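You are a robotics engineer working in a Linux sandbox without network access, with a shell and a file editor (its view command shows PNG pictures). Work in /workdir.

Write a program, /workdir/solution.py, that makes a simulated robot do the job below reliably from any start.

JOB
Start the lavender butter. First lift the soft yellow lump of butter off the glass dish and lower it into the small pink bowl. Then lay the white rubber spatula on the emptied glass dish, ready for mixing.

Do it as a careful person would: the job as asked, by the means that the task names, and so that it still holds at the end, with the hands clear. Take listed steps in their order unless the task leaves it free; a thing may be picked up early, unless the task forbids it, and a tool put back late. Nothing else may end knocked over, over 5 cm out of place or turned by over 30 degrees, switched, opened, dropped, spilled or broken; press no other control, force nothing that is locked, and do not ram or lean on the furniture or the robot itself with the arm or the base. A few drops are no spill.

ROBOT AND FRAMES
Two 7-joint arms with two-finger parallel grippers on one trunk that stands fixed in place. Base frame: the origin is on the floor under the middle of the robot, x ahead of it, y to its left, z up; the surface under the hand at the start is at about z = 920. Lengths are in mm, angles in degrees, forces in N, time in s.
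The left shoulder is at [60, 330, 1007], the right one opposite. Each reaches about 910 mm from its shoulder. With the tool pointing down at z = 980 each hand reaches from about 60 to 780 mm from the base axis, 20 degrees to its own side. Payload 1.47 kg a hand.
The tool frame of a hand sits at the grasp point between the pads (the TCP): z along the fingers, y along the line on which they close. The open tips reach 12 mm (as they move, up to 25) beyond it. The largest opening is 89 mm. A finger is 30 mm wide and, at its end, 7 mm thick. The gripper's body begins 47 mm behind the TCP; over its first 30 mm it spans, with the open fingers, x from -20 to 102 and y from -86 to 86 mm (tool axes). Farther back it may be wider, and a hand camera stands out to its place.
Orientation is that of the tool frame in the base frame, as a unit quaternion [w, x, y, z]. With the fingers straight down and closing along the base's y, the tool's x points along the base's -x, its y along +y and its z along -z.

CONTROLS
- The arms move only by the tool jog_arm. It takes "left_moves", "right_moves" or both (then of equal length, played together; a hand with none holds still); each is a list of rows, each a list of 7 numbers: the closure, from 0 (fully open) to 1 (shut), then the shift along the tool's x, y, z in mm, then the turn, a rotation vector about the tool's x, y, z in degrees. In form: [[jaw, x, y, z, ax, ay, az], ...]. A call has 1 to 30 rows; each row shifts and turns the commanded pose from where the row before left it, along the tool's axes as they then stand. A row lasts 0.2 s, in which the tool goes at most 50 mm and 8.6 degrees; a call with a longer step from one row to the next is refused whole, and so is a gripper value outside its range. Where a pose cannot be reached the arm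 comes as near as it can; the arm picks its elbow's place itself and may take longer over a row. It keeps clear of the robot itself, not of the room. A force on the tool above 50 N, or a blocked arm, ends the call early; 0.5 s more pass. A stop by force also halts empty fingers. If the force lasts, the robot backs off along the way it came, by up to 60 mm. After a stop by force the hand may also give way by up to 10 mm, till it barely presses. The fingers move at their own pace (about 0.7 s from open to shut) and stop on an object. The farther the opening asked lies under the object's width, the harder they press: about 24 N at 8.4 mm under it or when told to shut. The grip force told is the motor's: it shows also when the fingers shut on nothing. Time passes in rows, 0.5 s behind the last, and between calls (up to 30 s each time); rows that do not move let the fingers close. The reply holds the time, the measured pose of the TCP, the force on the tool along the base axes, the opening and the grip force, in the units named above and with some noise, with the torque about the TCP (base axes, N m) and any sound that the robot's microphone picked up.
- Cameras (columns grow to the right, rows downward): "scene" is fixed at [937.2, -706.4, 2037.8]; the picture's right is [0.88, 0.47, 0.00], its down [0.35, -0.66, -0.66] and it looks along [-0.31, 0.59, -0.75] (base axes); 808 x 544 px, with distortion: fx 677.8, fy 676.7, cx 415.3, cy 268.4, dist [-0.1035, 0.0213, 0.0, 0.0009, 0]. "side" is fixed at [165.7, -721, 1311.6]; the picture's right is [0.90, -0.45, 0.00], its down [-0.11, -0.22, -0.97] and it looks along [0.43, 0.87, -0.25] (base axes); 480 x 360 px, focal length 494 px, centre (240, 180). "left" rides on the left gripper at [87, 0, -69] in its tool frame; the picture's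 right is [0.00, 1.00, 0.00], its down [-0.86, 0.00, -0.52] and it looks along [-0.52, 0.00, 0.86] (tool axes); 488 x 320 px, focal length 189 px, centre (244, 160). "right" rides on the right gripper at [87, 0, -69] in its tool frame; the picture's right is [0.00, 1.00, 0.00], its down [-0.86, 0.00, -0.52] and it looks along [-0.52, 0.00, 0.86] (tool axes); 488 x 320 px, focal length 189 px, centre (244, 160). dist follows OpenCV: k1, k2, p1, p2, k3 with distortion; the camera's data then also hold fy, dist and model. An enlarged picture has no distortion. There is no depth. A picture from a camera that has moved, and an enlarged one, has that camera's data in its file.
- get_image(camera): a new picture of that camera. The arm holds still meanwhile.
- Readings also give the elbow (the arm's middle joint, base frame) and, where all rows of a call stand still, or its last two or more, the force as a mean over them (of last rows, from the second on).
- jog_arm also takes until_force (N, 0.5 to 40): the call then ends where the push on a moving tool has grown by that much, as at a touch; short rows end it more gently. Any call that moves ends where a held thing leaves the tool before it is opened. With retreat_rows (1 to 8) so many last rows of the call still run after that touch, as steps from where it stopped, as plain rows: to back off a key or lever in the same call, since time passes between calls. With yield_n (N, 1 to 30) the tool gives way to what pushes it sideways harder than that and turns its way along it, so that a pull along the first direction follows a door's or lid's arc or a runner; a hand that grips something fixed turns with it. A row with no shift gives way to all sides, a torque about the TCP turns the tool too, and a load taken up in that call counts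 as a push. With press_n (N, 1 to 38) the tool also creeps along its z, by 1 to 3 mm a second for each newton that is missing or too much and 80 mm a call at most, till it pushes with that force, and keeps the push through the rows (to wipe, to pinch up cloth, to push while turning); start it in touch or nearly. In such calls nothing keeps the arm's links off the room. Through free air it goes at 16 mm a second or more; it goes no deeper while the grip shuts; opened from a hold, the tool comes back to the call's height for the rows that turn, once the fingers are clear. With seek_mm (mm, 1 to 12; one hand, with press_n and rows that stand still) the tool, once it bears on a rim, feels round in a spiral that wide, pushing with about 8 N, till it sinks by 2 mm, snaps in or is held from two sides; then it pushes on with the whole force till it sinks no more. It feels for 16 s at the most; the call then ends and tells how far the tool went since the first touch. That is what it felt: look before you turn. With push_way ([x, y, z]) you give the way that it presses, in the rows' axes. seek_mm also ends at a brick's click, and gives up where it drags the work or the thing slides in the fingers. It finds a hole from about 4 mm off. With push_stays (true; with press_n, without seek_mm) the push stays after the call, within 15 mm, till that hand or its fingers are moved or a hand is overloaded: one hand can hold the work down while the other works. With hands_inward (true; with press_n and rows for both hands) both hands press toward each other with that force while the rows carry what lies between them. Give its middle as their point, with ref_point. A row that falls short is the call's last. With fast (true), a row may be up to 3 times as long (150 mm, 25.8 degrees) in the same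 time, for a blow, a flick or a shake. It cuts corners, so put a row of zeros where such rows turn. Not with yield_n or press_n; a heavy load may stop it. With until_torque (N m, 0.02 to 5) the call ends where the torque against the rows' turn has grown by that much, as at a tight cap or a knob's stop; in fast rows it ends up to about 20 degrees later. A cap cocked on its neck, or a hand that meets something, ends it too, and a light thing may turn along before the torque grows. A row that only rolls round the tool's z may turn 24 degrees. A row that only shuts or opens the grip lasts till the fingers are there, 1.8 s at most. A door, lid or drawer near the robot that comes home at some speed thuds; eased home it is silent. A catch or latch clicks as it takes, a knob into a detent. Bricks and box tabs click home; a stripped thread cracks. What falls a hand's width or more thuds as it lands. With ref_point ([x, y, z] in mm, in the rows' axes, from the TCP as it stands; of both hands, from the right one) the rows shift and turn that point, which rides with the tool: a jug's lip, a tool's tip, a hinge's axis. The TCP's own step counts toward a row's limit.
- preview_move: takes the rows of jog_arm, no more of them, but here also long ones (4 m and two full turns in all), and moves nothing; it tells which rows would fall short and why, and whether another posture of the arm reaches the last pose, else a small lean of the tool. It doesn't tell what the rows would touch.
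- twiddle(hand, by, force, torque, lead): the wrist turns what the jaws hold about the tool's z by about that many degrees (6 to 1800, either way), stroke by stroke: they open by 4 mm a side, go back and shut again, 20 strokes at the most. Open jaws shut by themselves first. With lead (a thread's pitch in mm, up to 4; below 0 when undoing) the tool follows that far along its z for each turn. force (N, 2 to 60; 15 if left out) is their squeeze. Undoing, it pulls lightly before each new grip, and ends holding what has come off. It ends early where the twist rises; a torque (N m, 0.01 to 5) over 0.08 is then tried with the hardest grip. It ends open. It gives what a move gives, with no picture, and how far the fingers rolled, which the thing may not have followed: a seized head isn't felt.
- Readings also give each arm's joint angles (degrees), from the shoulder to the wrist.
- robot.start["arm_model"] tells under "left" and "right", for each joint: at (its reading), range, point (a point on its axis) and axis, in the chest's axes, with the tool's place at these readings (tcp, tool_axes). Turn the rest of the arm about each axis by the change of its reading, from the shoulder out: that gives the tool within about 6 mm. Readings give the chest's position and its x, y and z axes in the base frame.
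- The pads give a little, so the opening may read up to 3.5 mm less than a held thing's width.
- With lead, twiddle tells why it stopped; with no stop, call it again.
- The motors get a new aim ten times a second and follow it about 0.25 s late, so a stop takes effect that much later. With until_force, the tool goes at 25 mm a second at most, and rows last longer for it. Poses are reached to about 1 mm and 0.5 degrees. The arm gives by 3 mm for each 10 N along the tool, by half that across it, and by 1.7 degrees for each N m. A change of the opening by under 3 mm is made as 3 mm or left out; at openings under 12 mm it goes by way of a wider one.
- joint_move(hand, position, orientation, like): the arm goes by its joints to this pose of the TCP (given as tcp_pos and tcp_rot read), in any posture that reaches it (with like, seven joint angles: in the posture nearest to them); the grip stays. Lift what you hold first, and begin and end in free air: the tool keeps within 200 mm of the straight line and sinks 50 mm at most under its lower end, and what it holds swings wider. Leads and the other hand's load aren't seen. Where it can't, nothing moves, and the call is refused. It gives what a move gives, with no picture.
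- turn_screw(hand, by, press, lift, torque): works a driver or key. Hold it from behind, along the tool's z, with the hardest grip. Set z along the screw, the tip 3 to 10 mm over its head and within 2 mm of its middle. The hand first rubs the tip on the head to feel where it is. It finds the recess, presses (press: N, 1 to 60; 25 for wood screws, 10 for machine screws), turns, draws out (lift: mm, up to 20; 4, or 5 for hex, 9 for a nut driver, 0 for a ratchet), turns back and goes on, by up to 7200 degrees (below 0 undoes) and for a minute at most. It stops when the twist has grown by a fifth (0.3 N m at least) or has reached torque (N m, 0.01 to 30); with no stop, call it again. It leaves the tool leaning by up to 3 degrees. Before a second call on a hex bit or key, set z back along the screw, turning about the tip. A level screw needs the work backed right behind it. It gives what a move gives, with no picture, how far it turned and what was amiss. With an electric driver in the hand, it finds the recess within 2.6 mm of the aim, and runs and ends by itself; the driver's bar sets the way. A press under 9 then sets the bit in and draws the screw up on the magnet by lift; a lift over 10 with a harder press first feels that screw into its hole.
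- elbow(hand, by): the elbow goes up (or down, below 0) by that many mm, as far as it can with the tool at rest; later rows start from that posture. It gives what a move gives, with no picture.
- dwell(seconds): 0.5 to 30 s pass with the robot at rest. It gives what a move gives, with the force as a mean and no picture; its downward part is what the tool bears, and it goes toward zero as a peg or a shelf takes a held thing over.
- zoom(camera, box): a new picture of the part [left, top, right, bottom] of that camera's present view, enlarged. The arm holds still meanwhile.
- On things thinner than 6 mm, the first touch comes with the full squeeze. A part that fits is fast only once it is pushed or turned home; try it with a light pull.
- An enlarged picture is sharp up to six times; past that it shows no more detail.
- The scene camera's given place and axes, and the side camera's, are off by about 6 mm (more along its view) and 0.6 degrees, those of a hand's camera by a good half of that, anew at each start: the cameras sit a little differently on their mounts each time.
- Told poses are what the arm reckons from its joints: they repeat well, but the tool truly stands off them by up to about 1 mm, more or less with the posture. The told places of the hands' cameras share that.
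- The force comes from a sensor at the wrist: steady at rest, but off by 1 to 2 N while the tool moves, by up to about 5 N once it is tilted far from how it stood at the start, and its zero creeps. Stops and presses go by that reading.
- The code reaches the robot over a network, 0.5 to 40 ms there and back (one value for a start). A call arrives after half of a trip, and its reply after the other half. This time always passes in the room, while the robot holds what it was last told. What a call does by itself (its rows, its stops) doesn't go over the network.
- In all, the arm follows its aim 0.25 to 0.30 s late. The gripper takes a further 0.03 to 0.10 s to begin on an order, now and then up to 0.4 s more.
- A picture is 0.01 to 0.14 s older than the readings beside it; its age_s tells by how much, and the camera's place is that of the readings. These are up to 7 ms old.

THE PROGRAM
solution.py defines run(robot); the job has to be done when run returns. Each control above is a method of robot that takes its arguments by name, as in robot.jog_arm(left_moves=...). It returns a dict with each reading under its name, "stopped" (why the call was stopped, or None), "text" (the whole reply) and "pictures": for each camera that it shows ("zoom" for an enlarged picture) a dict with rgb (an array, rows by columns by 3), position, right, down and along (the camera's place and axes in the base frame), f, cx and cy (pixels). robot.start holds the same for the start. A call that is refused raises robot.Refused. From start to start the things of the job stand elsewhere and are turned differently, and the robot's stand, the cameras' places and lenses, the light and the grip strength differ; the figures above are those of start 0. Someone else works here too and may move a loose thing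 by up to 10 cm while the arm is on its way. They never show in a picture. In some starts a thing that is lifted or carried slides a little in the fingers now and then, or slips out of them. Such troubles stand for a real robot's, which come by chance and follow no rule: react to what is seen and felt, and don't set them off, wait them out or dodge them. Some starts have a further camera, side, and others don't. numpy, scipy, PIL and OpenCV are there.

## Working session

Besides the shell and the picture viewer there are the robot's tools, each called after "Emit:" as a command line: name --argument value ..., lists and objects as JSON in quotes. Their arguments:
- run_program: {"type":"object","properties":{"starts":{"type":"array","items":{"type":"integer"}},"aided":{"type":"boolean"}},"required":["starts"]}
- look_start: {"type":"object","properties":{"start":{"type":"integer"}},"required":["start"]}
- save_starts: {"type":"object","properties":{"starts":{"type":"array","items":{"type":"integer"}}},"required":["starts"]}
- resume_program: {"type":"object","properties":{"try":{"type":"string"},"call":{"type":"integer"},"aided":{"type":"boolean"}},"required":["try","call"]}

Start 0 reads:
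t: 0.0
left_tcp_pos: [364.1, 145.3, 1254.9]
left_tcp_rot: [-0.001, -0.001, 1.0, 0.002]
left_force: [0.0, 0.0, 0.0]
left_ft_torque: [0.0, 0.0, 0.0]
left_width: 88.8
left_finger_force: 0.0
left_joint angles: [65.6, -13.9, -25.9, 80.5, -6.6, 112.0, -142.0]
left_elbow: [71.1, 361.9, 1302.8]
right_tcp_pos: [377.1, -104.0, 1186.0]
right_tcp_rot: [0.0, -0.001, 1.0, 0.001]
right_force: [0.0, 0.0, 0.0]
right_ft_torque: [0.0, 0.0, 0.0]
right_width: 88.8
right_finger_force: 0.1
right_joint angles: [47.2, -13.0, -9.5, 94.1, -2.1, 98.7, -142.5]
right_elbow: [55.9, -347.0, 1304.0]
chest position: [-0.0, -0.0, 1007.0]
chest axes: [[1.0, 0.0, 0.0], [0.0, 1.0, 0.0], [0.0, 0.0, 1.0]]
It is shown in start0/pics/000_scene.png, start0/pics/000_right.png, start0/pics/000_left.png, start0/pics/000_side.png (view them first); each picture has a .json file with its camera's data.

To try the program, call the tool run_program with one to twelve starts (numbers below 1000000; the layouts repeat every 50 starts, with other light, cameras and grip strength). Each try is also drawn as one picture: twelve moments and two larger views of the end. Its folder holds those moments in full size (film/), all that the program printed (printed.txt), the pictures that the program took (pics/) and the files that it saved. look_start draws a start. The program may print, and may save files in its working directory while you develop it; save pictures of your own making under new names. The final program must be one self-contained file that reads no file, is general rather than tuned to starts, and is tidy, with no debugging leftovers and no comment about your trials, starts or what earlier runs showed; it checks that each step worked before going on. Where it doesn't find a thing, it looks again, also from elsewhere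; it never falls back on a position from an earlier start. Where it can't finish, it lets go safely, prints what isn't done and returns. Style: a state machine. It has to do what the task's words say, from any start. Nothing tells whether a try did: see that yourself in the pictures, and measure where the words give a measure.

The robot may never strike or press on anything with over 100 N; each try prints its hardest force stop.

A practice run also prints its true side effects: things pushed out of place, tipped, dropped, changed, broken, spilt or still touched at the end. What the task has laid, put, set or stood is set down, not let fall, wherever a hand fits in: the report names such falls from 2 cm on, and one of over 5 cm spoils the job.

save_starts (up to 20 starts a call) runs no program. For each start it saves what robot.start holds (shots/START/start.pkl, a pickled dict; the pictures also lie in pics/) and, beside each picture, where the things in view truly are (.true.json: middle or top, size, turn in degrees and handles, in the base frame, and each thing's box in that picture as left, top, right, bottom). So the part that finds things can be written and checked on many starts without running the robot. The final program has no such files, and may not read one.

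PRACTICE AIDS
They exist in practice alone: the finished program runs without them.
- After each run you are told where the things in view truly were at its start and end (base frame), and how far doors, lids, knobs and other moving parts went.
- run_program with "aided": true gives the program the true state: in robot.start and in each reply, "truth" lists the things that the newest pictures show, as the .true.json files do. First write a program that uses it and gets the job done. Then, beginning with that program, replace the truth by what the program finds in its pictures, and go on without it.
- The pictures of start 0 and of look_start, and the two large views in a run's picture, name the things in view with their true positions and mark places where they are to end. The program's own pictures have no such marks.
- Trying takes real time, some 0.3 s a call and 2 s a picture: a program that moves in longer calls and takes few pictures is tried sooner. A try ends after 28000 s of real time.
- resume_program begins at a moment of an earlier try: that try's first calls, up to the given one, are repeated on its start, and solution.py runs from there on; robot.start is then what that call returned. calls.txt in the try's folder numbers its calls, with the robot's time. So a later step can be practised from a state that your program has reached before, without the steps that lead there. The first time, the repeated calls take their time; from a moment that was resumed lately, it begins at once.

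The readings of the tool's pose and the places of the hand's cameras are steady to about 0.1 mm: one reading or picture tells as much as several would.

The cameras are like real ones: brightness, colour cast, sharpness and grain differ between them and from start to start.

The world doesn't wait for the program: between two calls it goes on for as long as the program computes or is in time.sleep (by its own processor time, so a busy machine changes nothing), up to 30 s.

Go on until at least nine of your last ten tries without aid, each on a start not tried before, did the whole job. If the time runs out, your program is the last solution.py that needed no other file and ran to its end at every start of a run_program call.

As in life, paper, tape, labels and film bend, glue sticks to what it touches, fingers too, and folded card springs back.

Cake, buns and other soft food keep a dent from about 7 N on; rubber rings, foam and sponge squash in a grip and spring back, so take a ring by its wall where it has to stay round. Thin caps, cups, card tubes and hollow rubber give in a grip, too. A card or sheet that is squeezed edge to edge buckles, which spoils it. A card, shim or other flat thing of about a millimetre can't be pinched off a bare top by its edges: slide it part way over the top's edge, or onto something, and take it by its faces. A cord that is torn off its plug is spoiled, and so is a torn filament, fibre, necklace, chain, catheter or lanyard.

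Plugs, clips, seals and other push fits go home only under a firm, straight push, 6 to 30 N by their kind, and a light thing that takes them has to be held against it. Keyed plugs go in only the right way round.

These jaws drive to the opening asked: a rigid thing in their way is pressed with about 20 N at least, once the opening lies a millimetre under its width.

```bash
cd /workdir; ls -laR . | head -50; cat start0/pics/*.json; nproc; python3 -V; python3 -c "import cv2, scipy, numpy; print(cv2.__version__, scipy.__version__, numpy.__version__)"
```

```text
.:
total 16
drwxr-xr-x  4 agent agent 4096 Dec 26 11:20 .
drwxr-xr-x 22 root  root  4096 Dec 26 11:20 ..
drwxr-xr-x  2 agent agent 4096 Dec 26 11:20 pics
drwxr-xr-x  3 agent agent 4096 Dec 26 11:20 start0

./pics:
total 8
drwxr-xr-x 2 agent agent 4096 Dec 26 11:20 .
drwxr-xr-x 4 agent agent 4096 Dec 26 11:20 ..

./start0:
total 12
drwxr-xr-x 3 agent agent 4096 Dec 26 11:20 .
drwxr-xr-x 4 agent agent 4096 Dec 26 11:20 ..
drwxr-xr-x 2 agent agent 4096 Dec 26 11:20 pics

./start0/pics:
total 1304
drwxr-xr-x 2 agent agent   4096 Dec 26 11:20 .
drwxr-xr-x 3 agent agent   4096 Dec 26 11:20 ..
-rw-r--r-- 1 agent agent    192 Jan  1  1970 000_left.json
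-rw-r--r-- 1 agent agent 234189 Jan  1  1970 000_left.png
-rw-r--r-- 1 agent agent    193 Jan  1  1970 000_right.json
-rw-r--r-- 1 agent agent 203926 Jan  1  1970 000_right.png
-rw-r--r-- 1 agent agent    270 Jan  1  1970 000_scene.json
-rw-r--r-- 1 agent agent 621560 Jan  1  1970 000_scene.png
-rw-r--r-- 1 agent agent    195 Jan  1  1970 000_side.json
-rw-r--r-- 1 agent agent 243290 Jan  1  1970 000_side.png
{"position": [278.0, 144.4, 1324.9], "right": [-0.0026, 1.0, 0.0026], "down": [0.8562, 0.001, 0.5166], "along": [0.5166, 0.0036, -0.8562], "f": 189.1, "cx": 244.0, "cy": 160.0, "age_s": 0.106}{"position": [290.6, -103.1, 1255.5], "right": [-0.001, 1.0, 0.0005], "down": [0.8553, 0.0006, 0.5181], "along": [0.5181, 0.0009, -0.8553], "f": 189.1, "cx": 244.0, "cy": 160.0, "age_s": 0.127}{"position": [937.2, -706.4, 2037.8], "right": [0.8824, 0.4705, 0.0], "down": [0.352, -0.6601, -0.6635], "along": [-0.3122, 0.5855, -0.7481], "f": 677.8, "cx": 415.3, "cy": 268.4, "fy": 676.7, "dist": [-0.1035, 0.0213, 0.0, 0.0009, 0], "model": "radial", "age_s": 0.112}{"position": [165.7, -721.0, 1311.6], "right": [0.8951, -0.446, 0.0], "down": [-0.1101, -0.2209, -0.9691], "along": [0.4322, 0.8674, -0.2468], "f": 494.5, "cx": 240.0, "cy": 180.0, "age_s": 0.12}2
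Python 3.13.15
4.12.0 1.16.1 2.3.5
```

View /workdir/start0/pics/000_scene.png

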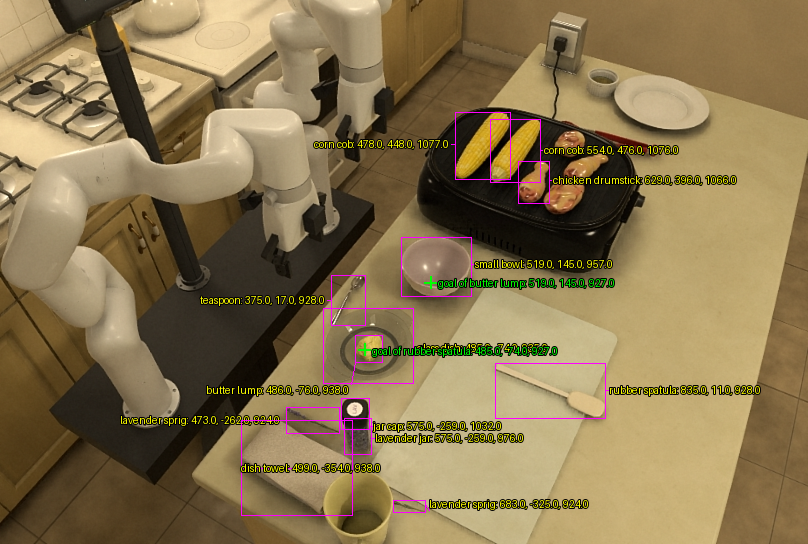

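View /workdir/start0/pics/000_right.png

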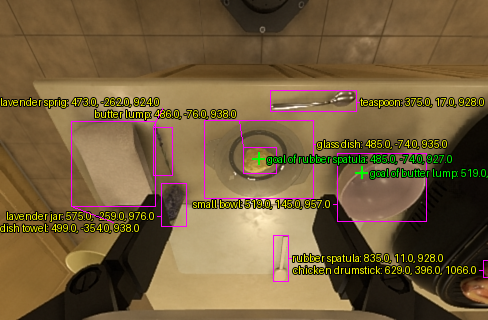

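View /workdir/start0/pics/000_left.png

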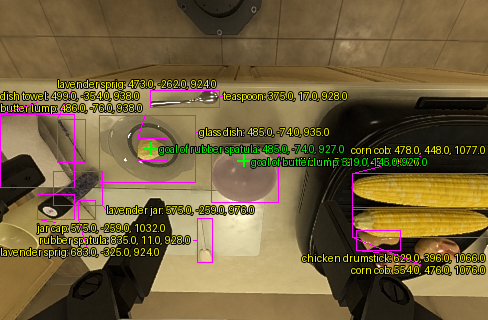

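View /workdir/start0/pics/000_side.png

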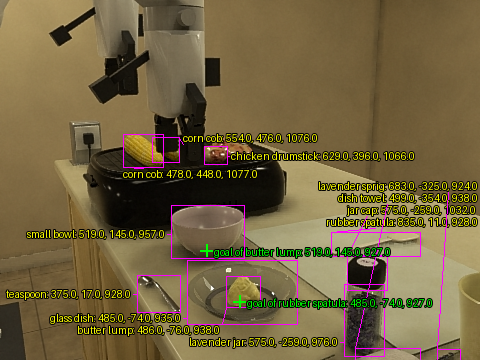

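Emit:
save_starts --starts '[0,1,2,3,4,5,6,7,8,9,10,11,12,13,14,15,16,17,18,19]'

```text
shots/0: start.pkl, pics/000_scene.true.json, pics/000_right.true.json, pics/000_left.true.json, pics/000_side.true.json
shots/1: start.pkl, pics/000_scene.true.json, pics/000_right.true.json, pics/000_left.true.json, pics/000_side.true.json
shots/2: start.pkl, pics/000_scene.true.json, pics/000_right.true.json, pics/000_left.true.json, pics/000_side.true.json
shots/3: start.pkl, pics/000_scene.true.json, pics/000_right.true.json, pics/000_left.true.json, pics/000_side.true.json
shots/4: start.pkl, pics/000_scene.true.json, pics/000_right.true.json, pics/000_left.true.json, pics/000_side.true.json
shots/5: start.pkl, pics/000_scene.true.json, pics/000_right.true.json, pics/000_left.true.json, pics/000_side.true.json
shots/6: start.pkl, pics/000_scene.true.json, pics/000_right.true.json, pics/000_left.true.json, pics/000_side.true.json
shots/7: start.pkl, pics/000_scene.true.json, pics/000_right.true.json, pics/000_left.true.json, pics/000_side.true.json
shots/8: start.pkl, pics/000_scene.true.json, pics/000_right.true.json, pics/000_left.true.json, pics/000_side.true.json
shots/9: start.pkl, pics/000_scene.true.json, pics/000_right.true.json, pics/000_left.true.json, pics/000_side.true.json
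shots/10: start.pkl, pics/000_scene.true.json, pics/000_right.true.json, pics/000_left.true.json, pics/000_side.true.json
shots/11: start.pkl, pics/000_scene.true.json, pics/000_right.true.json, pics/000_left.true.json, pics/000_side.true.json
shots/12: start.pkl, pics/000_scene.true.json, pics/000_right.true.json, pics/000_left.true.json, pics/000_side.true.json
shots/13: start.pkl, pics/000_scene.true.json, pics/000_right.true.json, pics/000_left.true.json, pics/000_side.true.json
shots/14: start.pkl, pics/000_scene.true.json, pics/000_right.true.json, pics/000_left.true.json, pics/000_side.true.json
shots/15: start.pkl, pics/000_scene.true.json, pics/000_right.true.json, pics/000_left.true.json, pics/000_side.true.json
shots/16: start.pkl, pics/000_scene.true.json, pics/000_right.true.json, pics/000_left.true.json, pics/000_side.true.json
shots/17: start.pkl, pics/000_scene.true.json, pics/000_right.true.json, pics/000_left.true.json, pics/000_side.true.json
shots/18: start.pkl, pics/000_scene.true.json, pics/000_right.true.json, pics/000_left.true.json, pics/000_side.true.json
shots/19: start.pkl, pics/000_scene.true.json, pics/000_right.true.json, pics/000_left.true.json, pics/000_side.true.json
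```

```bash
cd /workdir; ls shots/0 shots/0/pics; cat shots/0/pics/000_scene.true.json; echo; python3 -c "
import pickle
d=pickle.load(open('shots/0/start.pkl','rb'))
for k,v in d.items():
    if k=='pictures':
        for c,p in v.items(): print(c,{a:(b.shape if a=='rgb' else b) for a,b in p.items()})
    else: print(k,repr(v))
"
```

```text
shots/0:
pics
start.pkl

shots/0/pics:
000_left.json
000_left.png
000_left.true.json
000_right.json
000_right.png
000_right.true.json
000_scene.json
000_scene.png
000_scene.true.json
000_side.json
000_side.png
000_side.true.json
{"time_s": 0.0, "things": [{"name": "butter lump", "centre": [486.0, -76.0, 938.0], "corners": [[467.0, -97.0, 930.0], [498.0, -104.0, 937.0], [498.0, -51.0, 936.0], [479.0, -46.0, 930.0]], "top_z": 968.0, "box": [355, 335, 382, 362]}, {"name": "pink bowl", "top": [519.0, 145.0, 927.0], "size": [51.0, 51.0], "yaw": 172.0}, {"name": "rubber spatula", "centre": [835.0, 11.0, 928.0], "size": [220.0, 42.0, 9.0], "yaw": 1.0, "tilt": 1, "foot_top_z": [922.0, 934.0], "box": [495, 363, 605, 418]}, {"name": "glass dish", "centre": [485.0, -74.0, 935.0], "size": [208.0, 170.0, 31.0], "yaw": 76.0, "tilt": 0, "foot_top_z": [920.0, 951.0], "box": [323, 308, 413, 383]}, {"name": "jar cap", "centre": [575.0, -259.0, 1032.0], "size": [46.0, 44.0, 27.0], "yaw": 117.0, "tilt": 0, "foot_top_z": [1018.0, 1045.0], "box": [341, 398, 369, 429]}, {"name": "teaspoon", "centre": [375.0, 17.0, 928.0], "size": [147.0, 28.0, 16.0], "yaw": -83.0, "tilt": 1, "foot_top_z": [919.0, 936.0], "box": [331, 275, 365, 325]}, {"name": "lavender sprig", "centre": [473.0, -262.0, 924.0], "size": [114.0, 8.0, 9.0], "yaw": -176.0, "tilt": 0, "foot_top_z": [920.0, 929.0], "box": [286, 407, 339, 433]}, {"name": "lavender jar", "centre": [575.0, -259.0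, 976.0], "size": [41.0, 41.0, 112.0], "yaw": 117.0, "tilt": 0, "foot_top_z": [920.0, 1032.0], "box": [344, 418, 371, 454]}, {"name": "small bowl", "centre": [519.0, 145.0, 957.0], "size": [145.0, 141.0, 74.0], "yaw": 172.0, "tilt": 0, "foot_top_z": [920.0, 994.0], "box": [401, 237, 471, 296]}, {"name": "dish towel", "centre": [499.0, -354.0, 938.0], "corners": [[412.0, -306.0, 925.0], [421.0, -398.0, 953.0], [589.0, -407.0, 934.0], [587.0, -302.0, 936.0]], "top_z": 960.0, "own_corners": [[574.0, -317.0, 934.0], [573.0, -388.0, 927.0], [592.0, -387.0, 939.0], [604.0, -340.0, 926.0]], "lies_open": 0.2, "box": [241, 420, 352, 515]}, {"name": "corn cob", "centre": [478.0, 448.0, 1077.0], "size": [242.0, 56.0, 56.0], "yaw": -90.0, "tilt": 2, "foot_top_z": [1045.0, 1108.0], "box": [455, 112, 510, 179]}, {"name": "chicken drumstick", "centre": [629.0, 396.0, 1066.0], "corners": [[608.0, 463.0, 1061.0], [617.0, 343.0, 1061.0], [653.0, 348.0, 1061.0], [637.0, 466.0, 1060.0]], "top_z": 1088.0, "box": [518, 161, 549, 203]}, {"name": "corn cob", "centre": [554.0, 476.0, 1076.0], "size": [250.0, 54.0, 54.0], "yaw": 90.0, "tilt": 2, "foot_top_z": [1045.0, 1107.0], "box": [490, 119, 540, 182]}, {"name": "lavender sprig", "centre": [683.0, -325.0, 924.0], "size": [114.0, 8.0, 9.0], "yaw": -170.0, "tilt": 0, "foot_top_z": [920.0, 929.0], "box": [393, 500, 425, 512]}]}
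stopped None
text 't: 0.0\nleft_tcp_pos: [364.1, 145.3, 1254.9]\nleft_tcp_rot: [-0.001, -0.001, 1.0, 0.002]\nleft_force: [0.0, 0.0, 0.0]\nleft_ft_torque: [0.0, 0.0, 0.0]\nleft_width: 88.8\nleft_finger_force: 0.0\nleft_joint angles: [65.6, -13.9, -25.9, 80.5, -6.6, 112.0, -142.0]\nleft_elbow: [71.1, 361.9, 1302.8]\nright_tcp_pos: [377.1, -104.0, 1186.0]\nright_tcp_rot: [0.0, -0.001, 1.0, 0.001]\nright_force: [0.0, 0.0, 0.0]\nright_ft_torque: [0.0, 0.0, 0.0]\nright_width: 88.8\nright_finger_force: 0.1\nright_joint angles: [47.2, -13.0, -9.5, 94.1, -2.1, 98.7, -142.5]\nright_elbow: [55.9, -347.0, 1304.0]\nchest position: [-0.0, -0.0, 1007.0]\nchest axes: [[1.0, 0.0, 0.0], [0.0, 1.0, 0.0], [0.0, 0.0, 1.0]]'
t 0.0
left_tcp_pos [364.1, 145.3, 1254.9]
left_tcp_rot [-0.001, -0.001, 1.0, 0.002]
left_force [0.0, 0.0, 0.0]
left_ft_torque [0.0, 0.0, 0.0]
left_width 88.8
left_finger_force 0.0
left_joint angles [65.6, -13.9, -25.9, 80.5, -6.6, 112.0, -142.0]
left_elbow [71.1, 361.9, 1302.8]
right_tcp_pos [377.1, -104.0, 1186.0]
right_tcp_rot [0.0, -0.001, 1.0, 0.001]
right_force [0.0, 0.0, 0.0]
right_ft_torque [0.0, 0.0, 0.0]
right_width 88.8
right_finger_force 0.1
right_joint angles [47.2, -13.0, -9.5, 94.1, -2.1, 98.7, -142.5]
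right_elbow [55.9, -347.0, 1304.0]
chest position [-0.0, -0.0, 1007.0]
chest axes [[1.0, 0.0, 0.0], [0.0, 1.0, 0.0], [0.0, 0.0, 1.0]]
scene {'position': array([ 937.2, -706.4, 2037.8]), 'right': array([0.8824, 0.4705, 0.    ]), 'down': array([ 0.352 , -0.6601, -0.6635]), 'along': array([-0.3122,  0.5855, -0.7481]), 'f': 677.8, 'cx': 415.3, 'cy': 268.4, 'fy': 676.7, 'dist': array([-0.1035,  0.0213,  0.    ,  0.0009,  0.    ]), 'model': 'radial', 'age_s': 0.112, 'rgb': (544, 808, 3)}
right {'position': array([ 290.6, -103.1, 1255.5]), 'right': array([-1.e-03,  1.e+00,  5.e-04]), 'down': array([8.553e-01, 6.000e-04, 5.181e-01]), 'along': array([ 0.5181,  0.0009, -0.8553]), 'f': 189.1, 'cx': 244.0, 'cy': 160.0, 'age_s': 0.127, 'rgb': (320, 488, 3)}
left {'position': array([ 278. ,  144.4, 1324.9]), 'right': array([-0.0026,  1.    ,  0.0026]), 'down': array([0.8562, 0.001 , 0.5166]), 'along': array([ 0.5166,  0.0036, -0.8562]), 'f': 189.1, 'cx': 244.0, 'cy': 160.0, 'age_s': 0.106, 'rgb': (320, 488, 3)}
side {'position': array([ 165.7, -721. , 1311.6]), 'right': array([ 0.8951, -0.446 ,  0.    ]), 'down': array([-0.1101, -0.2209, -0.9691]), 'along': array([ 0.4322,  0.8674, -0.2468]), 'f': 494.5, 'cx': 240.0, 'cy': 180.0, 'age_s': 0.12, 'rgb': (360, 480, 3)}
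arm_model {'left': {'at': [65.57, -13.88, -25.92, 80.53, -6.59, 112.04, -142.02], 'range': [[-175.0, 175.0], [-116.0, 118.0], [-175.0, 175.0], [-3.0, 181.0], [-175.0, 175.0], [-95.0, 178.0], [-175.0, 175.0]], 'point': [[60.0, 330.0, 0.0], [60.0, 330.0, 0.0], [30.9, 394.0, 284.4], [70.8, 361.8, 295.8], [304.4, 191.1, 494.8], [304.4, 191.1, 494.8], [364.3, 144.8, 397.6]], 'axis': [[0.0, 0.0, -1.0], [0.9105, 0.4136, 0.0], [0.0992, -0.2184, -0.9708], [0.6434, 0.7584, -0.1049], [-0.7324, 0.5698, -0.3726], [0.6135, 0.7897, 0.0017], [0.0012, -0.0031, 1.0]], 'slides': [False, False, False, False, False, False, False], 'tcp': [364.1, 145.3, 247.8], 'tool_axes': [[-1.0, -0.0024, 0.0012], [-0.0024, 1.0, 0.0031], [-0.0012, 0.0031, -1.0]]}, 'right': {'at': [47.17, -13.02, -9.53, 94.12, -2.14, 98.67, -142.5], 'range': [[-175.0, 175.0], [-116.0, 118.0], [-175.0, 175.0], [-3.0, 181.0], [-175.0, 175.0], [-95.0, 178.0], [-175.0, 175.0]], 'point': [[60.0, -330.0, 0.0], [60.0, -330.0, 0.0], [15.1, -378.4, 285.5], [55.8, -347.3, 297.1], [316.7, -150.5, 425.6], [316.7, -150.5, 425.6], [376.9, -104.1, 328.7]], 'axis': [[0.0, 0.0, 1.0], [-0.7334, 0.6798, 0.0], [-0.1532, -0.1652, 0.9743], [-0.6136, 0.7888, 0.0373], [0.7837, 0.6024, 0.1516], [-0.6095, 0.7928, 0.0005], [0.0004, 0.0009, -1.0]], 'slides': [False, False, False, False, False, False, False], 'tcp': [377.0, -103.9, 178.9], 'tool_axes': [[-1.0, -0.0009, -0.0004], [-0.0009, 1.0, 0.0009], [0.0004, 0.0009, -1.0]]}}
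```

Emit:
save_starts --starts '[20,21,22,23,24,25,26,27,28,29]'

```text
shots/20: start.pkl, pics/000_scene.true.json, pics/000_right.true.json, pics/000_left.true.json, pics/000_side.true.json
shots/21: start.pkl, pics/000_scene.true.json, pics/000_right.true.json, pics/000_left.true.json, pics/000_side.true.json
shots/22: start.pkl, pics/000_scene.true.json, pics/000_right.true.json, pics/000_left.true.json, pics/000_side.true.json
shots/23: start.pkl, pics/000_scene.true.json, pics/000_right.true.json, pics/000_left.true.json, pics/000_side.true.json
shots/24: start.pkl, pics/000_scene.true.json, pics/000_right.true.json, pics/000_left.true.json, pics/000_side.true.json
shots/25: start.pkl, pics/000_scene.true.json, pics/000_right.true.json, pics/000_left.true.json, pics/000_side.true.json
shots/26: start.pkl, pics/000_scene.true.json, pics/000_right.true.json, pics/000_left.true.json, pics/000_side.true.json
shots/27: start.pkl, pics/000_scene.true.json, pics/000_right.true.json, pics/000_left.true.json, pics/000_side.true.json
shots/28: start.pkl, pics/000_scene.true.json, pics/000_right.true.json, pics/000_left.true.json, pics/000_side.true.json
shots/29: start.pkl, pics/000_scene.true.json, pics/000_right.true.json, pics/000_left.true.json, pics/000_side.true.json
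```

```bash
cd /workdir; cat > tbl.py <<'E'
import json,pickle,glob,os
for s in sorted(int(x) for x in os.listdir('shots')):
    d=pickle.load(open(f'shots/{s}/start.pkl','rb'))
    T={}
    for f in glob.glob(f'shots/{s}/pics/*.true.json'):
        for t in json.load(open(f))['things']: T.setdefault(t['name'],t)
    print(s,list(d['pictures']),'L',d['left_tcp_pos'],'R',d['right_tcp_pos'],'scene',d['pictures']['scene']['position'],d['pictures']['scene']['f'])
    for n in ['butter lump','glass dish','small bowl','rubber spatula']:
        t=T.get(n)
        print('    ',n,{k:v for k,v in t.items() if k not in('name','box')} if t else None)
    print('     ',[ (n,t.get('centre')) for n,t in T.items() if n not in ['butter lump','glass dish','small bowl','rubber spatula','pink bowl']])
E
python3 tbl.py | head -125
```

```text
0 ['scene', 'right', 'left', 'side'] L [364.1, 145.3, 1254.9] R [377.1, -104.0, 1186.0] scene [ 937.2 -706.4 2037.8] 677.8
     butter lump {'centre': [486.0, -76.0, 938.0], 'corners': [[467.0, -97.0, 930.0], [498.0, -104.0, 937.0], [498.0, -51.0, 936.0], [479.0, -46.0, 930.0]], 'top_z': 968.0}
     glass dish {'centre': [485.0, -74.0, 935.0], 'size': [208.0, 170.0, 31.0], 'yaw': 76.0, 'tilt': 0, 'foot_top_z': [920.0, 951.0]}
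     small bowl {'centre': [519.0, 145.0, 957.0], 'size': [145.0, 141.0, 74.0], 'yaw': 172.0, 'tilt': 0, 'foot_top_z': [920.0, 994.0]}
     rubber spatula {'centre': [835.0, 11.0, 928.0], 'size': [220.0, 42.0, 9.0], 'yaw': 1.0, 'tilt': 1, 'foot_top_z': [922.0, 934.0]}
      [('jar cap', [575.0, -259.0, 1032.0]), ('teaspoon', [375.0, 17.0, 928.0]), ('lavender sprig', [473.0, -262.0, 924.0]), ('lavender jar', [575.0, -259.0, 976.0]), ('dish towel', [499.0, -354.0, 938.0]), ('corn cob', [478.0, 448.0, 1077.0]), ('chicken drumstick', [629.0, 396.0, 1066.0])]
1 ['scene', 'right', 'left', 'side'] L [261.0, 185.8, 1301.8] R [310.9, -78.1, 1252.0] scene [ 695.2 -403.4 1810.4] 630.3
     butter lump {'centre': [436.0, -26.0, 938.0], 'corners': [[417.0, -47.0, 930.0], [448.0, -54.0, 937.0], [448.0, -1.0, 936.0], [429.0, 4.0, 930.0]], 'top_z': 968.0}
     glass dish {'centre': [435.0, -24.0, 935.0], 'size': [208.0, 170.0, 31.0], 'yaw': 76.0, 'tilt': 0, 'foot_top_z': [920.0, 951.0]}
     small bowl {'centre': [452.0, 223.0, 957.0], 'size': [145.0, 141.0, 74.0], 'yaw': -99.0, 'tilt': 0, 'foot_top_z': [920.0, 994.0]}
     rubber spatula {'centre': [824.0, 145.0, 928.0], 'size': [220.0, 42.0, 9.0], 'yaw': -90.0, 'tilt': 1, 'foot_top_z': [922.0, 934.0]}
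      [('jar cap', [525.0, -209.0, 1032.0]), ('lavender sprig', [423.0, -212.0, 924.0]), ('teaspoon', [325.0, 67.0, 928.0]), ('lavender jar', [525.0, -209.0, 976.0]), ('dish towel', [449.0, -304.0, 938.0]), ('corn cob', [428.0, 498.0, 1077.0])]
2 ['scene', 'right', 'left', 'side'] L [287.8, 140.6, 1286.5] R [304.6, -98.3, 1294.2] scene [1038.  -230.6 1757.7] 523.8
     butter lump {'centre': [486.0, -76.0, 938.0], 'corners': [[467.0, -97.0, 930.0], [498.0, -104.0, 937.0], [498.0, -51.0, 936.0], [479.0, -46.0, 930.0]], 'top_z': 968.0}
     glass dish {'centre': [485.0, -74.0, 935.0], 'size': [208.0, 170.0, 31.0], 'yaw': 76.0, 'tilt': 0, 'foot_top_z': [920.0, 951.0]}
     small bowl {'centre': [518.0, 165.0, 957.0], 'size': [145.0, 141.0, 74.0], 'yaw': -68.0, 'tilt': 0, 'foot_top_z': [920.0, 994.0]}
     rubber spatula {'centre': [784.0, 125.0, 928.0], 'size': [220.0, 42.0, 9.0], 'yaw': -146.0, 'tilt': 1, 'foot_top_z': [922.0, 934.0]}
      [('teaspoon', [375.0, 17.0, 928.0]), ('jar cap', [575.0, -259.0, 1032.0]), ('corn cob', [478.0, 448.0, 1077.0]), ('lavender sprig', [473.0, -262.0, 924.0])]
3 ['scene', 'right', 'left', 'side'] L [273.1, 167.6, 1289.3] R [369.6, -130.0, 1185.6] scene [ 762.4  714.1 1629.7] 677.8
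     butter lump {'centre': [536.0, -26.0, 938.0], 'corners': [[517.0, -46.0, 930.0], [548.0, -54.0, 937.0], [548.0, -1.0, 936.0], [529.0, 4.0, 930.0]], 'top_z': 968.0}
     glass dish {'centre': [535.0, -24.0, 935.0], 'size': [208.0, 170.0, 31.0], 'yaw': 76.0, 'tilt': 0, 'foot_top_z': [920.0, 951.0]}
     small bowl {'centre': [514.0, 244.0, 957.0], 'size': [145.0, 141.0, 74.0], 'yaw': -12.0, 'tilt': 0, 'foot_top_z': [920.0, 994.0]}
     rubber spatula {'centre': [798.0, 1.0, 928.0], 'size': [220.0, 42.0, 9.0], 'yaw': 143.0, 'tilt': 1, 'foot_top_z': [922.0, 934.0]}
      [('jar cap', [625.0, -209.0, 1032.0]), ('lavender sprig', [523.0, -212.0, 924.0]), ('lavender jar', [625.0, -209.0, 976.0]), ('teaspoon', [425.0, 67.0, 928.0]), ('dish towel', [549.0, -304.0, 938.0])]
4 ['scene', 'right', 'left', 'side'] L [360.2, 155.3, 1236.9] R [298.9, -117.0, 1298.2] scene [ 701.8  474.4 1840.4] 677.8
     butter lump {'centre': [486.0, -76.0, 938.0], 'corners': [[467.0, -97.0, 930.0], [498.0, -104.0, 937.0], [498.0, -51.0, 936.0], [479.0, -46.0, 930.0]], 'top_z': 968.0}
     glass dish {'centre': [485.0, -74.0, 935.0], 'size': [208.0, 170.0, 31.0], 'yaw': 76.0, 'tilt': 0, 'foot_top_z': [920.0, 951.0]}
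     small bowl {'centre': [513.0, 175.0, 957.0], 'size': [145.0, 141.0, 74.0], 'yaw': -17.0, 'tilt': 0, 'foot_top_z': [920.0, 994.0]}
     rubber spatula {'centre': [827.0, -149.0, 928.0], 'size': [220.0, 42.0, 9.0], 'yaw': 75.0, 'tilt': 1, 'foot_top_z': [922.0, 934.0]}
      [('teaspoon', [375.0, 17.0, 928.0]), ('corn cob', [478.0, 448.0, 1077.0]), ('chicken drumstick', [629.0, 396.0, 1066.0]), ('jar cap', [575.0, -259.0, 1032.0]), ('lavender sprig', [473.0, -262.0, 924.0]), ('grill plate', [592.0, 478.0, 1048.0]), ('chicken thigh', [702.0, 391.0, 1065.0])]
5 ['scene', 'right', 'left', 'side'] L [276.7, 160.6, 1284.3] R [300.7, -110.8, 1304.2] scene [1001.   -44.5 1762.5] 543.9
     butter lump {'centre': [466.0, -10.0, 938.0], 'corners': [[450.0, -33.0, 930.0], [481.0, -36.0, 937.0], [475.0, 16.0, 936.0], [455.0, 19.0, 930.0]], 'top_z': 968.0}
     glass dish {'centre': [465.0, -8.0, 935.0], 'size': [208.0, 170.0, 31.0], 'yaw': 84.0, 'tilt': 0, 'foot_top_z': [920.0, 951.0]}
     small bowl {'centre': [484.0, 208.0, 957.0], 'size': [145.0, 141.0, 74.0], 'yaw': 90.0, 'tilt': 0, 'foot_top_z': [920.0, 994.0]}
     rubber spatula {'centre': [648.0, -109.0, 928.0], 'size': [220.0, 42.0, 9.0], 'yaw': 118.0, 'tilt': 1, 'foot_top_z': [922.0, 934.0]}
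      [('jar cap', [525.0, -209.0, 1032.0]), ('teaspoon', [325.0, 67.0, 928.0]), ('lavender sprig', [423.0, -212.0, 924.0]), ('lavender jar', [525.0, -209.0, 976.0]), ('corn cob', [428.0, 498.0, 1077.0]), ('dish towel', [449.0, -304.0, 938.0])]
6 ['scene', 'right', 'left', 'side'] L [275.5, 162.6, 1314.0] R [304.9, -98.3, 1273.2] scene [1137.7 -252.8 1615.1] 539.9
     butter lump {'centre': [486.0, -76.0, 938.0], 'corners': [[467.0, -97.0, 930.0], [498.0, -104.0, 937.0], [498.0, -51.0, 936.0], [479.0, -46.0, 930.0]], 'top_z': 968.0}
     glass dish {'centre': [485.0, -74.0, 935.0], 'size': [208.0, 170.0, 31.0], 'yaw': 76.0, 'tilt': 0, 'foot_top_z': [920.0, 951.0]}
     small bowl {'centre': [532.0, 205.0, 957.0], 'size': [145.0, 141.0, 74.0], 'yaw': -88.0, 'tilt': 0, 'foot_top_z': [920.0, 994.0]}
     rubber spatula {'centre': [741.0, 141.0, 928.0], 'size': [220.0, 42.0, 9.0], 'yaw': 14.0, 'tilt': 1, 'foot_top_z': [922.0, 934.0]}
      [('teaspoon', [375.0, 17.0, 928.0]), ('jar cap', [575.0, -259.0, 1032.0]), ('lavender sprig', [473.0, -262.0, 924.0]), ('corn cob', [478.0, 448.0, 1077.0]), ('lavender jar', [575.0, -259.0, 976.0])]
7 ['scene', 'right', 'left', 'side'] L [282.3, 152.4, 1285.1] R [369.1, -132.0, 1210.0] scene [ 974.9  480.  1564.6] 677.8
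     butter lump {'centre': [503.0, -85.0, 938.0], 'corners': [[483.0, -62.0, 937.0], [498.0, -112.0, 936.0], [518.0, -112.0, 930.0], [515.0, -60.0, 930.0]], 'top_z': 968.0}
     glass dish {'centre': [504.0, -87.0, 935.0], 'size': [208.0, 170.0, 31.0], 'yaw': -87.0, 'tilt': 0, 'foot_top_z': [920.0, 951.0]}
     small bowl {'centre': [534.0, 158.0, 957.0], 'size': [145.0, 141.0, 74.0], 'yaw': 90.0, 'tilt': 0, 'foot_top_z': [920.0, 994.0]}
     rubber spatula {'centre': [677.0, -100.0, 928.0], 'size': [220.0, 42.0, 9.0], 'yaw': -63.0, 'tilt': 1, 'foot_top_z': [922.0, 934.0]}
      [('jar cap', [575.0, -259.0, 1032.0]), ('lavender sprig', [473.0, -262.0, 924.0]), ('teaspoon', [375.0, 17.0, 928.0]), ('lavender jar', [575.0, -259.0, 976.0]), ('dish towel', [499.0, -354.0, 938.0]), ('corn cob', [478.0, 448.0, 1077.0])]
8 ['scene', 'right', 'left', 'side'] L [330.7, 209.5, 1238.3] R [308.9, -85.2, 1291.8] scene [1205.5 -231.8 1515.8] 534.0
     butter lump {'centre': [515.0, -99.0, 938.0], 'corners': [[501.0, -71.0, 930.0], [502.0, -123.0, 930.0], [533.0, -123.0, 937.0], [522.0, -72.0, 936.0]], 'top_z': 968.0}
     glass dish {'centre': [514.0, -97.0, 935.0], 'size': [208.0, 170.0, 31.0], 'yaw': 90.0, 'tilt': 0, 'foot_top_z': [920.0, 951.0]}
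     small bowl {'centre': [520.0, 154.0, 957.0], 'size': [145.0, 141.0, 74.0], 'yaw': -167.0, 'tilt': 0, 'foot_top_z': [920.0, 994.0]}
     rubber spatula {'centre': [804.0, 46.0, 928.0], 'size': [220.0, 42.0, 9.0], 'yaw': 97.0, 'tilt': 1, 'foot_top_z': [922.0, 934.0]}
      [('corn cob', [478.0, 448.0, 1077.0]), ('teaspoon', [375.0, 17.0, 928.0]), ('chicken drumstick', [629.0, 397.0, 1066.0]), ('jar cap', [575.0, -259.0, 1032.0]), ('grill plate', [592.0, 478.0, 1048.0]), ('lavender sprig', [473.0, -262.0, 924.0]), ('chicken thigh', [702.0, 391.0, 1065.0])]
9 ['scene', 'right', 'left', 'side'] L [358.6, 157.2, 1225.6] R [313.4, -67.7, 1240.7] scene [ 837.8  441.3 1843.2] 677.8
     butter lump {'centre': [486.0, -26.0, 938.0], 'corners': [[467.0, -47.0, 930.0], [498.0, -54.0, 937.0], [498.0, -1.0, 936.0], [479.0, 4.0, 930.0]], 'top_z': 968.0}
     glass dish {'centre': [485.0, -24.0, 935.0], 'size': [208.0, 170.0, 31.0], 'yaw': 76.0, 'tilt': 0, 'foot_top_z': [920.0, 951.0]}
     small bowl {'centre': [494.0, 226.0, 957.0], 'size': [145.0, 141.0, 74.0], 'yaw': 8.0, 'tilt': 0, 'foot_top_z': [920.0, 994.0]}
     rubber spatula {'centre': [782.0, -103.0, 928.0], 'size': [220.0, 42.0, 9.0], 'yaw': -55.0, 'tilt': 1, 'foot_top_z': [922.0, 934.0]}
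      [('teaspoon', [375.0, 67.0, 928.0]), ('jar cap', [575.0, -209.0, 1032.0]), ('lavender sprig', [473.0, -212.0, 924.0]), ('corn cob', [478.0, 498.0, 1077.0]), ('lavender jar', [575.0, -209.0, 976.0]), ('chicken drumstick', [629.0, 447.0, 1066.0]), ('dish towel', [499.0, -304.0, 938.0])]
10 ['scene', 'right', 'left', 'side'] L [294.7, 126.1, 1283.4] R [306.8, -93.6, 1296.3] scene [ 871.6  762.8 2005.8] 677.8
     butter lump {'centre': [486.0, -76.0, 938.0], 'corners': [[467.0, -97.0, 930.0], [498.0, -104.0, 937.0], [498.0, -51.0, 936.0], [479.0, -46.0, 930.0]], 'top_z': 968.0}
     glass dish {'centre': [485.0, -74.0, 935.0], 'size': [208.0, 170.0, 31.0], 'yaw': 76.0, 'tilt': 0, 'foot_top_z': [920.0, 951.0]}
     small bowl {'centre': [525.0, 199.0, 957.0], 'size': [145.0, 141.0, 74.0], 'yaw': 88.0, 'tilt': 0, 'foot_top_z': [920.0, 994.0]}
     rubber spatula {'centre': [798.0, -33.0, 928.0], 'size': [220.0, 42.0, 9.0], 'yaw': -170.0, 'tilt': 1, 'foot_top_z': [922.0, 934.0]}
      [('teaspoon', [375.0, 17.0, 928.0]), ('jar cap', [575.0, -259.0, 1032.0]), ('corn cob', [478.0, 448.0, 1077.0]), ('lavender sprig', [473.0, -262.0, 924.0])]
11 ['scene', 'right', 'left', 'side'] L [358.9, 155.5, 1252.2] R [300.2, -110.7, 1298.5] scene [1146.2  297.2 1566.4] 565.2
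     butter lump {'centre': [536.0, -76.0, 938.0], 'corners': [[517.0, -96.0, 930.0], [548.0, -104.0, 937.0], [548.0, -51.0, 936.0], [529.0, -46.0, 930.0]], 'top_z': 968.0}
     glass dish {'centre': [535.0, -74.0, 935.0], 'size': [208.0, 170.0, 31.0], 'yaw': 76.0, 'tilt': 0, 'foot_top_z': [920.0, 951.0]}
     small bowl {'centre': [568.0, 177.0, 957.0], 'size': [145.0, 141.0, 74.0], 'yaw': 21.0, 'tilt': 0, 'foot_top_z': [920.0, 994.0]}
     rubber spatula {'centre': [785.0, 2.0, 928.0], 'size': [220.0, 42.0, 9.0], 'yaw': 83.0, 'tilt': 1, 'foot_top_z': [922.0, 934.0]}
      [('teaspoon', [425.0, 17.0, 928.0]), ('corn cob', [528.0, 448.0, 1077.0]), ('chicken drumstick', [679.0, 397.0, 1066.0]), ('jar cap', [625.0, -259.0, 1032.0])]
12 ['scene', 'right', 'left', 'side'] L [360.9, 152.1, 1255.3] R [376.8, -107.2, 1223.9] scene [ 868.5  561.9 1766.1] 624.0
     butter lump {'centre': [486.0, -76.0, 938.0], 'corners': [[467.0, -97.0, 930.0], [498.0, -104.0, 937.0], [498.0, -51.0, 936.0], [479.0, -46.0, 930.0]], 'top_z': 968.0}
     glass dish {'centre': [485.0, -74.0, 935.0], 'size': [208.0, 170.0, 31.0], 'yaw': 76.0, 'tilt': 0, 'foot_top_z': [920.0, 951.0]}
     small bowl {'centre': [411.0, 197.0, 957.0], 'size': [145.0, 141.0, 74.0], 'yaw': 177.0, 'tilt': 0, 'foot_top_z': [920.0, 994.0]}
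     rubber spatula {'centre': [867.0, -120.0, 928.0], 'size': [220.0, 42.0, 9.0], 'yaw': -84.0, 'tilt': 1, 'foot_top_z': [922.0, 934.0]}
      [('jar cap', [575.0, -259.0, 1032.0]), ('teaspoon', [375.0, 17.0, 928.0]), ('lavender sprig', [473.0, -262.0, 924.0]), ('lavender jar', [575.0, -259.0, 976.0]), ('corn cob', [478.0, 448.0, 1077.0]), ('dish towel', [499.0, -354.0, 938.0]), ('chicken drumstick', [629.0, 396.0, 1066.0])]
13 ['scene', 'right', 'left', 'side'] L [279.8, 156.0, 1292.1] R [312.0, -74.8, 1259.1] scene [ 730.8  535.9 1749.7] 677.8
     butter lump {'centre': [486.0, -76.0, 938.0], 'corners': [[467.0, -97.0, 930.0], [498.0, -104.0, 937.0], [498.0, -51.0, 936.0], [479.0, -46.0, 930.0]], 'top_z': 968.0}
     glass dish {'centre': [485.0, -74.0, 935.0], 'size': [208.0, 170.0, 31.0], 'yaw': 76.0, 'tilt': 0, 'foot_top_z': [920.0, 951.0]}
     small bowl {'centre': [501.0, 179.0, 957.0], 'size': [145.0, 141.0, 74.0], 'yaw': 75.0, 'tilt': 0, 'foot_top_z': [920.0, 994.0]}
     rubber spatula {'centre': [796.0, 102.0, 928.0], 'size': [220.0, 42.0, 9.0], 'yaw': 21.0, 'tilt': 1, 'foot_top_z': [922.0, 934.0]}
      [('teaspoon', [375.0, 17.0, 928.0]), ('jar cap', [575.0, -259.0, 1032.0]), ('lavender sprig', [473.0, -262.0, 924.0]), ('corn cob', [478.0, 448.0, 1077.0]), ('lavender jar', [575.0, -259.0, 976.0])]
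14 ['scene', 'right', 'left', 'side'] L [277.1, 160.3, 1294.5] R [371.1, -125.4, 1185.5] scene [1240.2   61.4 1648.6] 498.1
     butter lump {'centre': [486.0, -76.0, 938.0], 'corners': [[467.0, -97.0, 930.0], [498.0, -104.0, 937.0], [498.0, -51.0, 936.0], [479.0, -46.0, 930.0]], 'top_z': 968.0}
     glass dish {'centre': [485.0, -74.0, 935.0], 'size': [208.0, 170.0, 31.0], 'yaw': 76.0, 'tilt': 0, 'foot_top_z': [920.0, 951.0]}
     small bowl {'centre': [512.0, 178.0, 957.0], 'size': [145.0, 141.0, 74.0], 'yaw': 160.0, 'tilt': 0, 'foot_top_z': [920.0, 994.0]}
     rubber spatula {'centre': [863.0, 43.0, 928.0], 'size': [220.0, 42.0, 9.0], 'yaw': 110.0, 'tilt': 1, 'foot_top_z': [922.0, 934.0]}
      [('jar cap', [575.0, -259.0, 1032.0]), ('lavender sprig', [473.0, -262.0, 924.0]), ('teaspoon', [375.0, 17.0, 928.0]), ('lavender jar', [575.0, -259.0, 976.0]), ('dish towel', [499.0, -354.0, 938.0]), ('corn cob', [478.0, 448.0, 1077.0])]
15 ['scene', 'right', 'left', 'side'] L [347.5, 181.6, 1241.3] R [302.0, -107.8, 1281.1] scene [1015.5  534.5 1658.7] 590.4
     butter lump {'centre': [536.0, -26.0, 938.0], 'corners': [[517.0, -47.0, 930.0], [548.0, -54.0, 937.0], [548.0, -1.0, 936.0], [529.0, 4.0, 930.0]], 'top_z': 968.0}
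     glass dish {'centre': [535.0, -24.0, 935.0], 'size': [208.0, 170.0, 31.0], 'yaw': 76.0, 'tilt': 0, 'foot_top_z': [920.0, 951.0]}
     small bowl {'centre': [584.0, 208.0, 957.0], 'size': [145.0, 141.0, 74.0], 'yaw': 90.0, 'tilt': 0, 'foot_top_z': [920.0, 994.0]}
     rubber spatula {'centre': [861.0, 62.0, 928.0], 'size': [220.0, 42.0, 9.0], 'yaw': 119.0, 'tilt': 1, 'foot_top_z': [922.0, 934.0]}
      [('teaspoon', [425.0, 67.0, 928.0]), ('corn cob', [528.0, 498.0, 1077.0]), ('jar cap', [625.0, -209.0, 1032.0]), ('lavender sprig', [523.0, -212.0, 924.0])]
16 ['scene', 'right', 'left', 'side'] L [326.4, 216.4, 1244.8] R [312.4, -70.7, 1243.3] scene [1082.3 -312.1 1533.9] 528.9
     butter lump {'centre': [436.0, -26.0, 938.0], 'corners': [[417.0, -47.0, 930.0], [448.0, -54.0, 937.0], [448.0, -1.0, 936.0], [429.0, 4.0, 930.0]], 'top_z': 968.0}
     glass dish {'centre': [435.0, -24.0, 935.0], 'size': [208.0, 170.0, 31.0], 'yaw': 76.0, 'tilt': 0, 'foot_top_z': [920.0, 951.0]}
     small bowl {'centre': [467.0, 192.0, 957.0], 'size': [145.0, 141.0, 74.0], 'yaw': -88.0, 'tilt': 0, 'foot_top_z': [920.0, 994.0]}
     rubber spatula {'centre': [690.0, -40.0, 928.0], 'size': [220.0, 42.0, 9.0], 'yaw': 98.0, 'tilt': 1, 'foot_top_z': [922.0, 934.0]}
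      [('jar cap', [525.0, -209.0, 1032.0]), ('teaspoon', [325.0, 67.0, 928.0]), ('corn cob', [428.0, 498.0, 1077.0]), ('lavender sprig', [423.0, -212.0, 924.0]), ('lavender jar', [525.0, -209.0, 976.0]), ('chicken drumstick', [579.0, 447.0, 1066.0]), ('dish towel', [449.0, -304.0, 938.0]), ('grill plate', [542.0, 528.0, 1048.0]), ('chicken thigh', [652.0, 441.0, 1065.0])]
17 ['scene', 'right', 'left', 'side'] L [281.5, 153.7, 1287.1] R [303.9, -101.3, 1288.9] scene [ 917.1  351.6 1787.7] 547.1
     butter lump {'centre': [436.0, -26.0, 938.0], 'corners': [[417.0, -47.0, 930.0], [448.0, -54.0, 937.0], [448.0, -1.0, 936.0], [429.0, 4.0, 930.0]], 'top_z': 968.0}
     glass dish {'centre': [435.0, -24.0, 935.0], 'size': [208.0, 170.0, 31.0], 'yaw': 76.0, 'tilt': 0, 'foot_top_z': [920.0, 951.0]}
     small bowl {'centre': [480.0, 186.0, 957.0], 'size': [145.0, 141.0, 74.0], 'yaw': 176.0, 'tilt': 0, 'foot_top_z': [920.0, 994.0]}
     rubber spatula {'centre': [793.0, 91.0, 928.0], 'size': [220.0, 42.0, 9.0], 'yaw': 66.0, 'tilt': 1, 'foot_top_z': [922.0, 934.0]}
      [('jar cap', [525.0, -209.0, 1032.0]), ('teaspoon', [325.0, 67.0, 928.0]), ('lavender sprig', [423.0, -212.0, 924.0]), ('lavender jar', [525.0, -209.0, 976.0]), ('dish towel', [449.0, -304.0, 938.0]), ('corn cob', [428.0, 498.0, 1077.0])]
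18 ['scene', 'right', 'left', 'side'] L [322.6, 222.5, 1256.3] R [313.1, -67.4, 1279.4] scene [1053.1  204.9 1742.9] 642.1
     butter lump {'centre': [536.0, -26.0, 938.0], 'corners': [[517.0, -47.0, 930.0], [548.0, -54.0, 937.0], [548.0, -1.0, 936.0], [529.0, 4.0, 930.0]], 'top_z': 968.0}
     glass dish {'centre': [535.0, -24.0, 935.0], 'size': [208.0, 170.0, 31.0], 'yaw': 76.0, 'tilt': 0, 'foot_top_z': [920.0, 951.0]}
     small bowl {'centre': [573.0, 242.0, 957.0], 'size': [145.0, 141.0, 74.0], 'yaw': 175.0, 'tilt': 0, 'foot_top_z': [920.0, 994.0]}
     rubber spatula {'centre': [741.0, -65.0, 928.0], 'size': [220.0, 42.0, 9.0], 'yaw': -94.0, 'tilt': 1, 'foot_top_z': [922.0, 934.0]}
      [('teaspoon', [425.0, 67.0, 928.0]), ('corn cob', [528.0, 498.0, 1077.0]), ('jar cap', [625.0, -209.0, 1032.0]), ('lavender sprig', [523.0, -212.0, 924.0])]
19 ['scene', 'right', 'left', 'side'] L [288.4, 138.8, 1314.6] R [379.0, -100.8, 1185.4] scene [ 857.9  485.4 1752.4] 548.8
     butter lump {'centre': [486.0, -76.0, 938.0], 'corners': [[467.0, -97.0, 930.0], [498.0, -104.0, 937.0], [498.0, -51.0, 936.0], [479.0, -46.0, 930.0]], 'top_z': 968.0}
     glass dish {'centre': [485.0, -74.0, 935.0], 'size': [208.0, 170.0, 31.0], 'yaw': 76.0, 'tilt': 0, 'foot_top_z': [920.0, 951.0]}
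     small bowl {'centre': [510.0, 167.0, 957.0], 'size': [145.0, 141.0, 74.0], 'yaw': -29.0, 'tilt': 0, 'foot_top_z': [920.0, 994.0]}
     rubber spatula {'centre': [771.0, 168.0, 928.0], 'size': [220.0, 42.0, 9.0], 'yaw': -178.0, 'tilt': 1, 'foot_top_z': [922.0, 934.0]}
      [('jar cap', [575.0, -259.0, 1032.0]), ('teaspoon', [375.0, 17.0, 928.0]), ('lavender sprig', [473.0, -262.0, 924.0]), ('lavender jar', [575.0, -259.0, 976.0]), ('dish towel', [499.0, -354.0, 938.0]), ('corn cob', [478.0, 448.0, 1077.0])]
20 ['scene', 'right', 'left', 'side'] L [336.8, 199.8, 1224.1] R [379.2, -97.3, 1221.3] scene [1077.3 -241.7 1666.2] 588.8
     butter lump {'centre': [486.0, -76.0, 938.0], 'corners': [[467.0, -97.0, 930.0], [498.0, -104.0, 937.0], [498.0, -51.0, 936.0], [479.0, -46.0, 930.0]], 'top_z': 968.0}
     glass dish {'centre': [485.0, -74.0, 935.0], 'size': [208.0, 170.0, 31.0], 'yaw': 76.0, 'tilt': 0, 'foot_top_z': [920.0, 951.0]}
     small bowl {'centre': [540.0, 199.0, 957.0], 'size': [145.0, 141.0, 74.0], 'yaw': -88.0, 'tilt': 0, 'foot_top_z': [920.0, 994.0]}
     rubber spatula {'centre': [788.0, 123.0, 928.0], 'size': [220.0, 42.0, 9.0], 'yaw': -85.0, 'tilt': 1, 'foot_top_z': [922.0, 934.0]}Exception ignored on flushing sys.stdout:
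BrokenPipeError: [Errno 32] Broken pipe
```

```bash
cd /workdir; cat > mont.py <<'E'
import sys,cv2,numpy as np
def mont(files,out,cols,scale=1.0,labels=None):
    ims=[cv2.imread(f) if isinstance(f,str) else f for f in files]
    h=max(i.shape[0] for i in ims); w=max(i.shape[1] for i in ims)
    rows=(len(ims)+cols-1)//cols
    M=np.zeros((rows*h,cols*w,3),np.uint8)
    for k,i in enumerate(ims):
        i=i.copy()
        cv2.putText(i,str(labels[k] if labels else k),(5,22),0,0.7,(0,255,0),2)
        M[k//cols*h:k//cols*h+i.shape[0],k%cols*w:k%cols*w+i.shape[1]]=i
    if scale!=1: M=cv2.resize(M,None,fx=scale,fy=scale,interpolation=cv2.INTER_AREA if scale<1 else cv2.INTER_CUBIC)
    cv2.imwrite(out,M)
if __name__=='__main__':
    mont(sys.argv[4:],sys.argv[1],int(sys.argv[2]),float(sys.argv[3]))
E
mkdir -p v; python3 mont.py v/a.png 3 0.8 $(for i in 0 1 2 3 4 5 6 7 8; do echo shots/$i/pics/000_scene.png; done);python3 mont.py v/b.png 3 0.8 $(for i in 9 10 11 12 13 14 15 16 17; do echo shots/$i/pics/000_scene.png; done)
```

```text
(no output)
```

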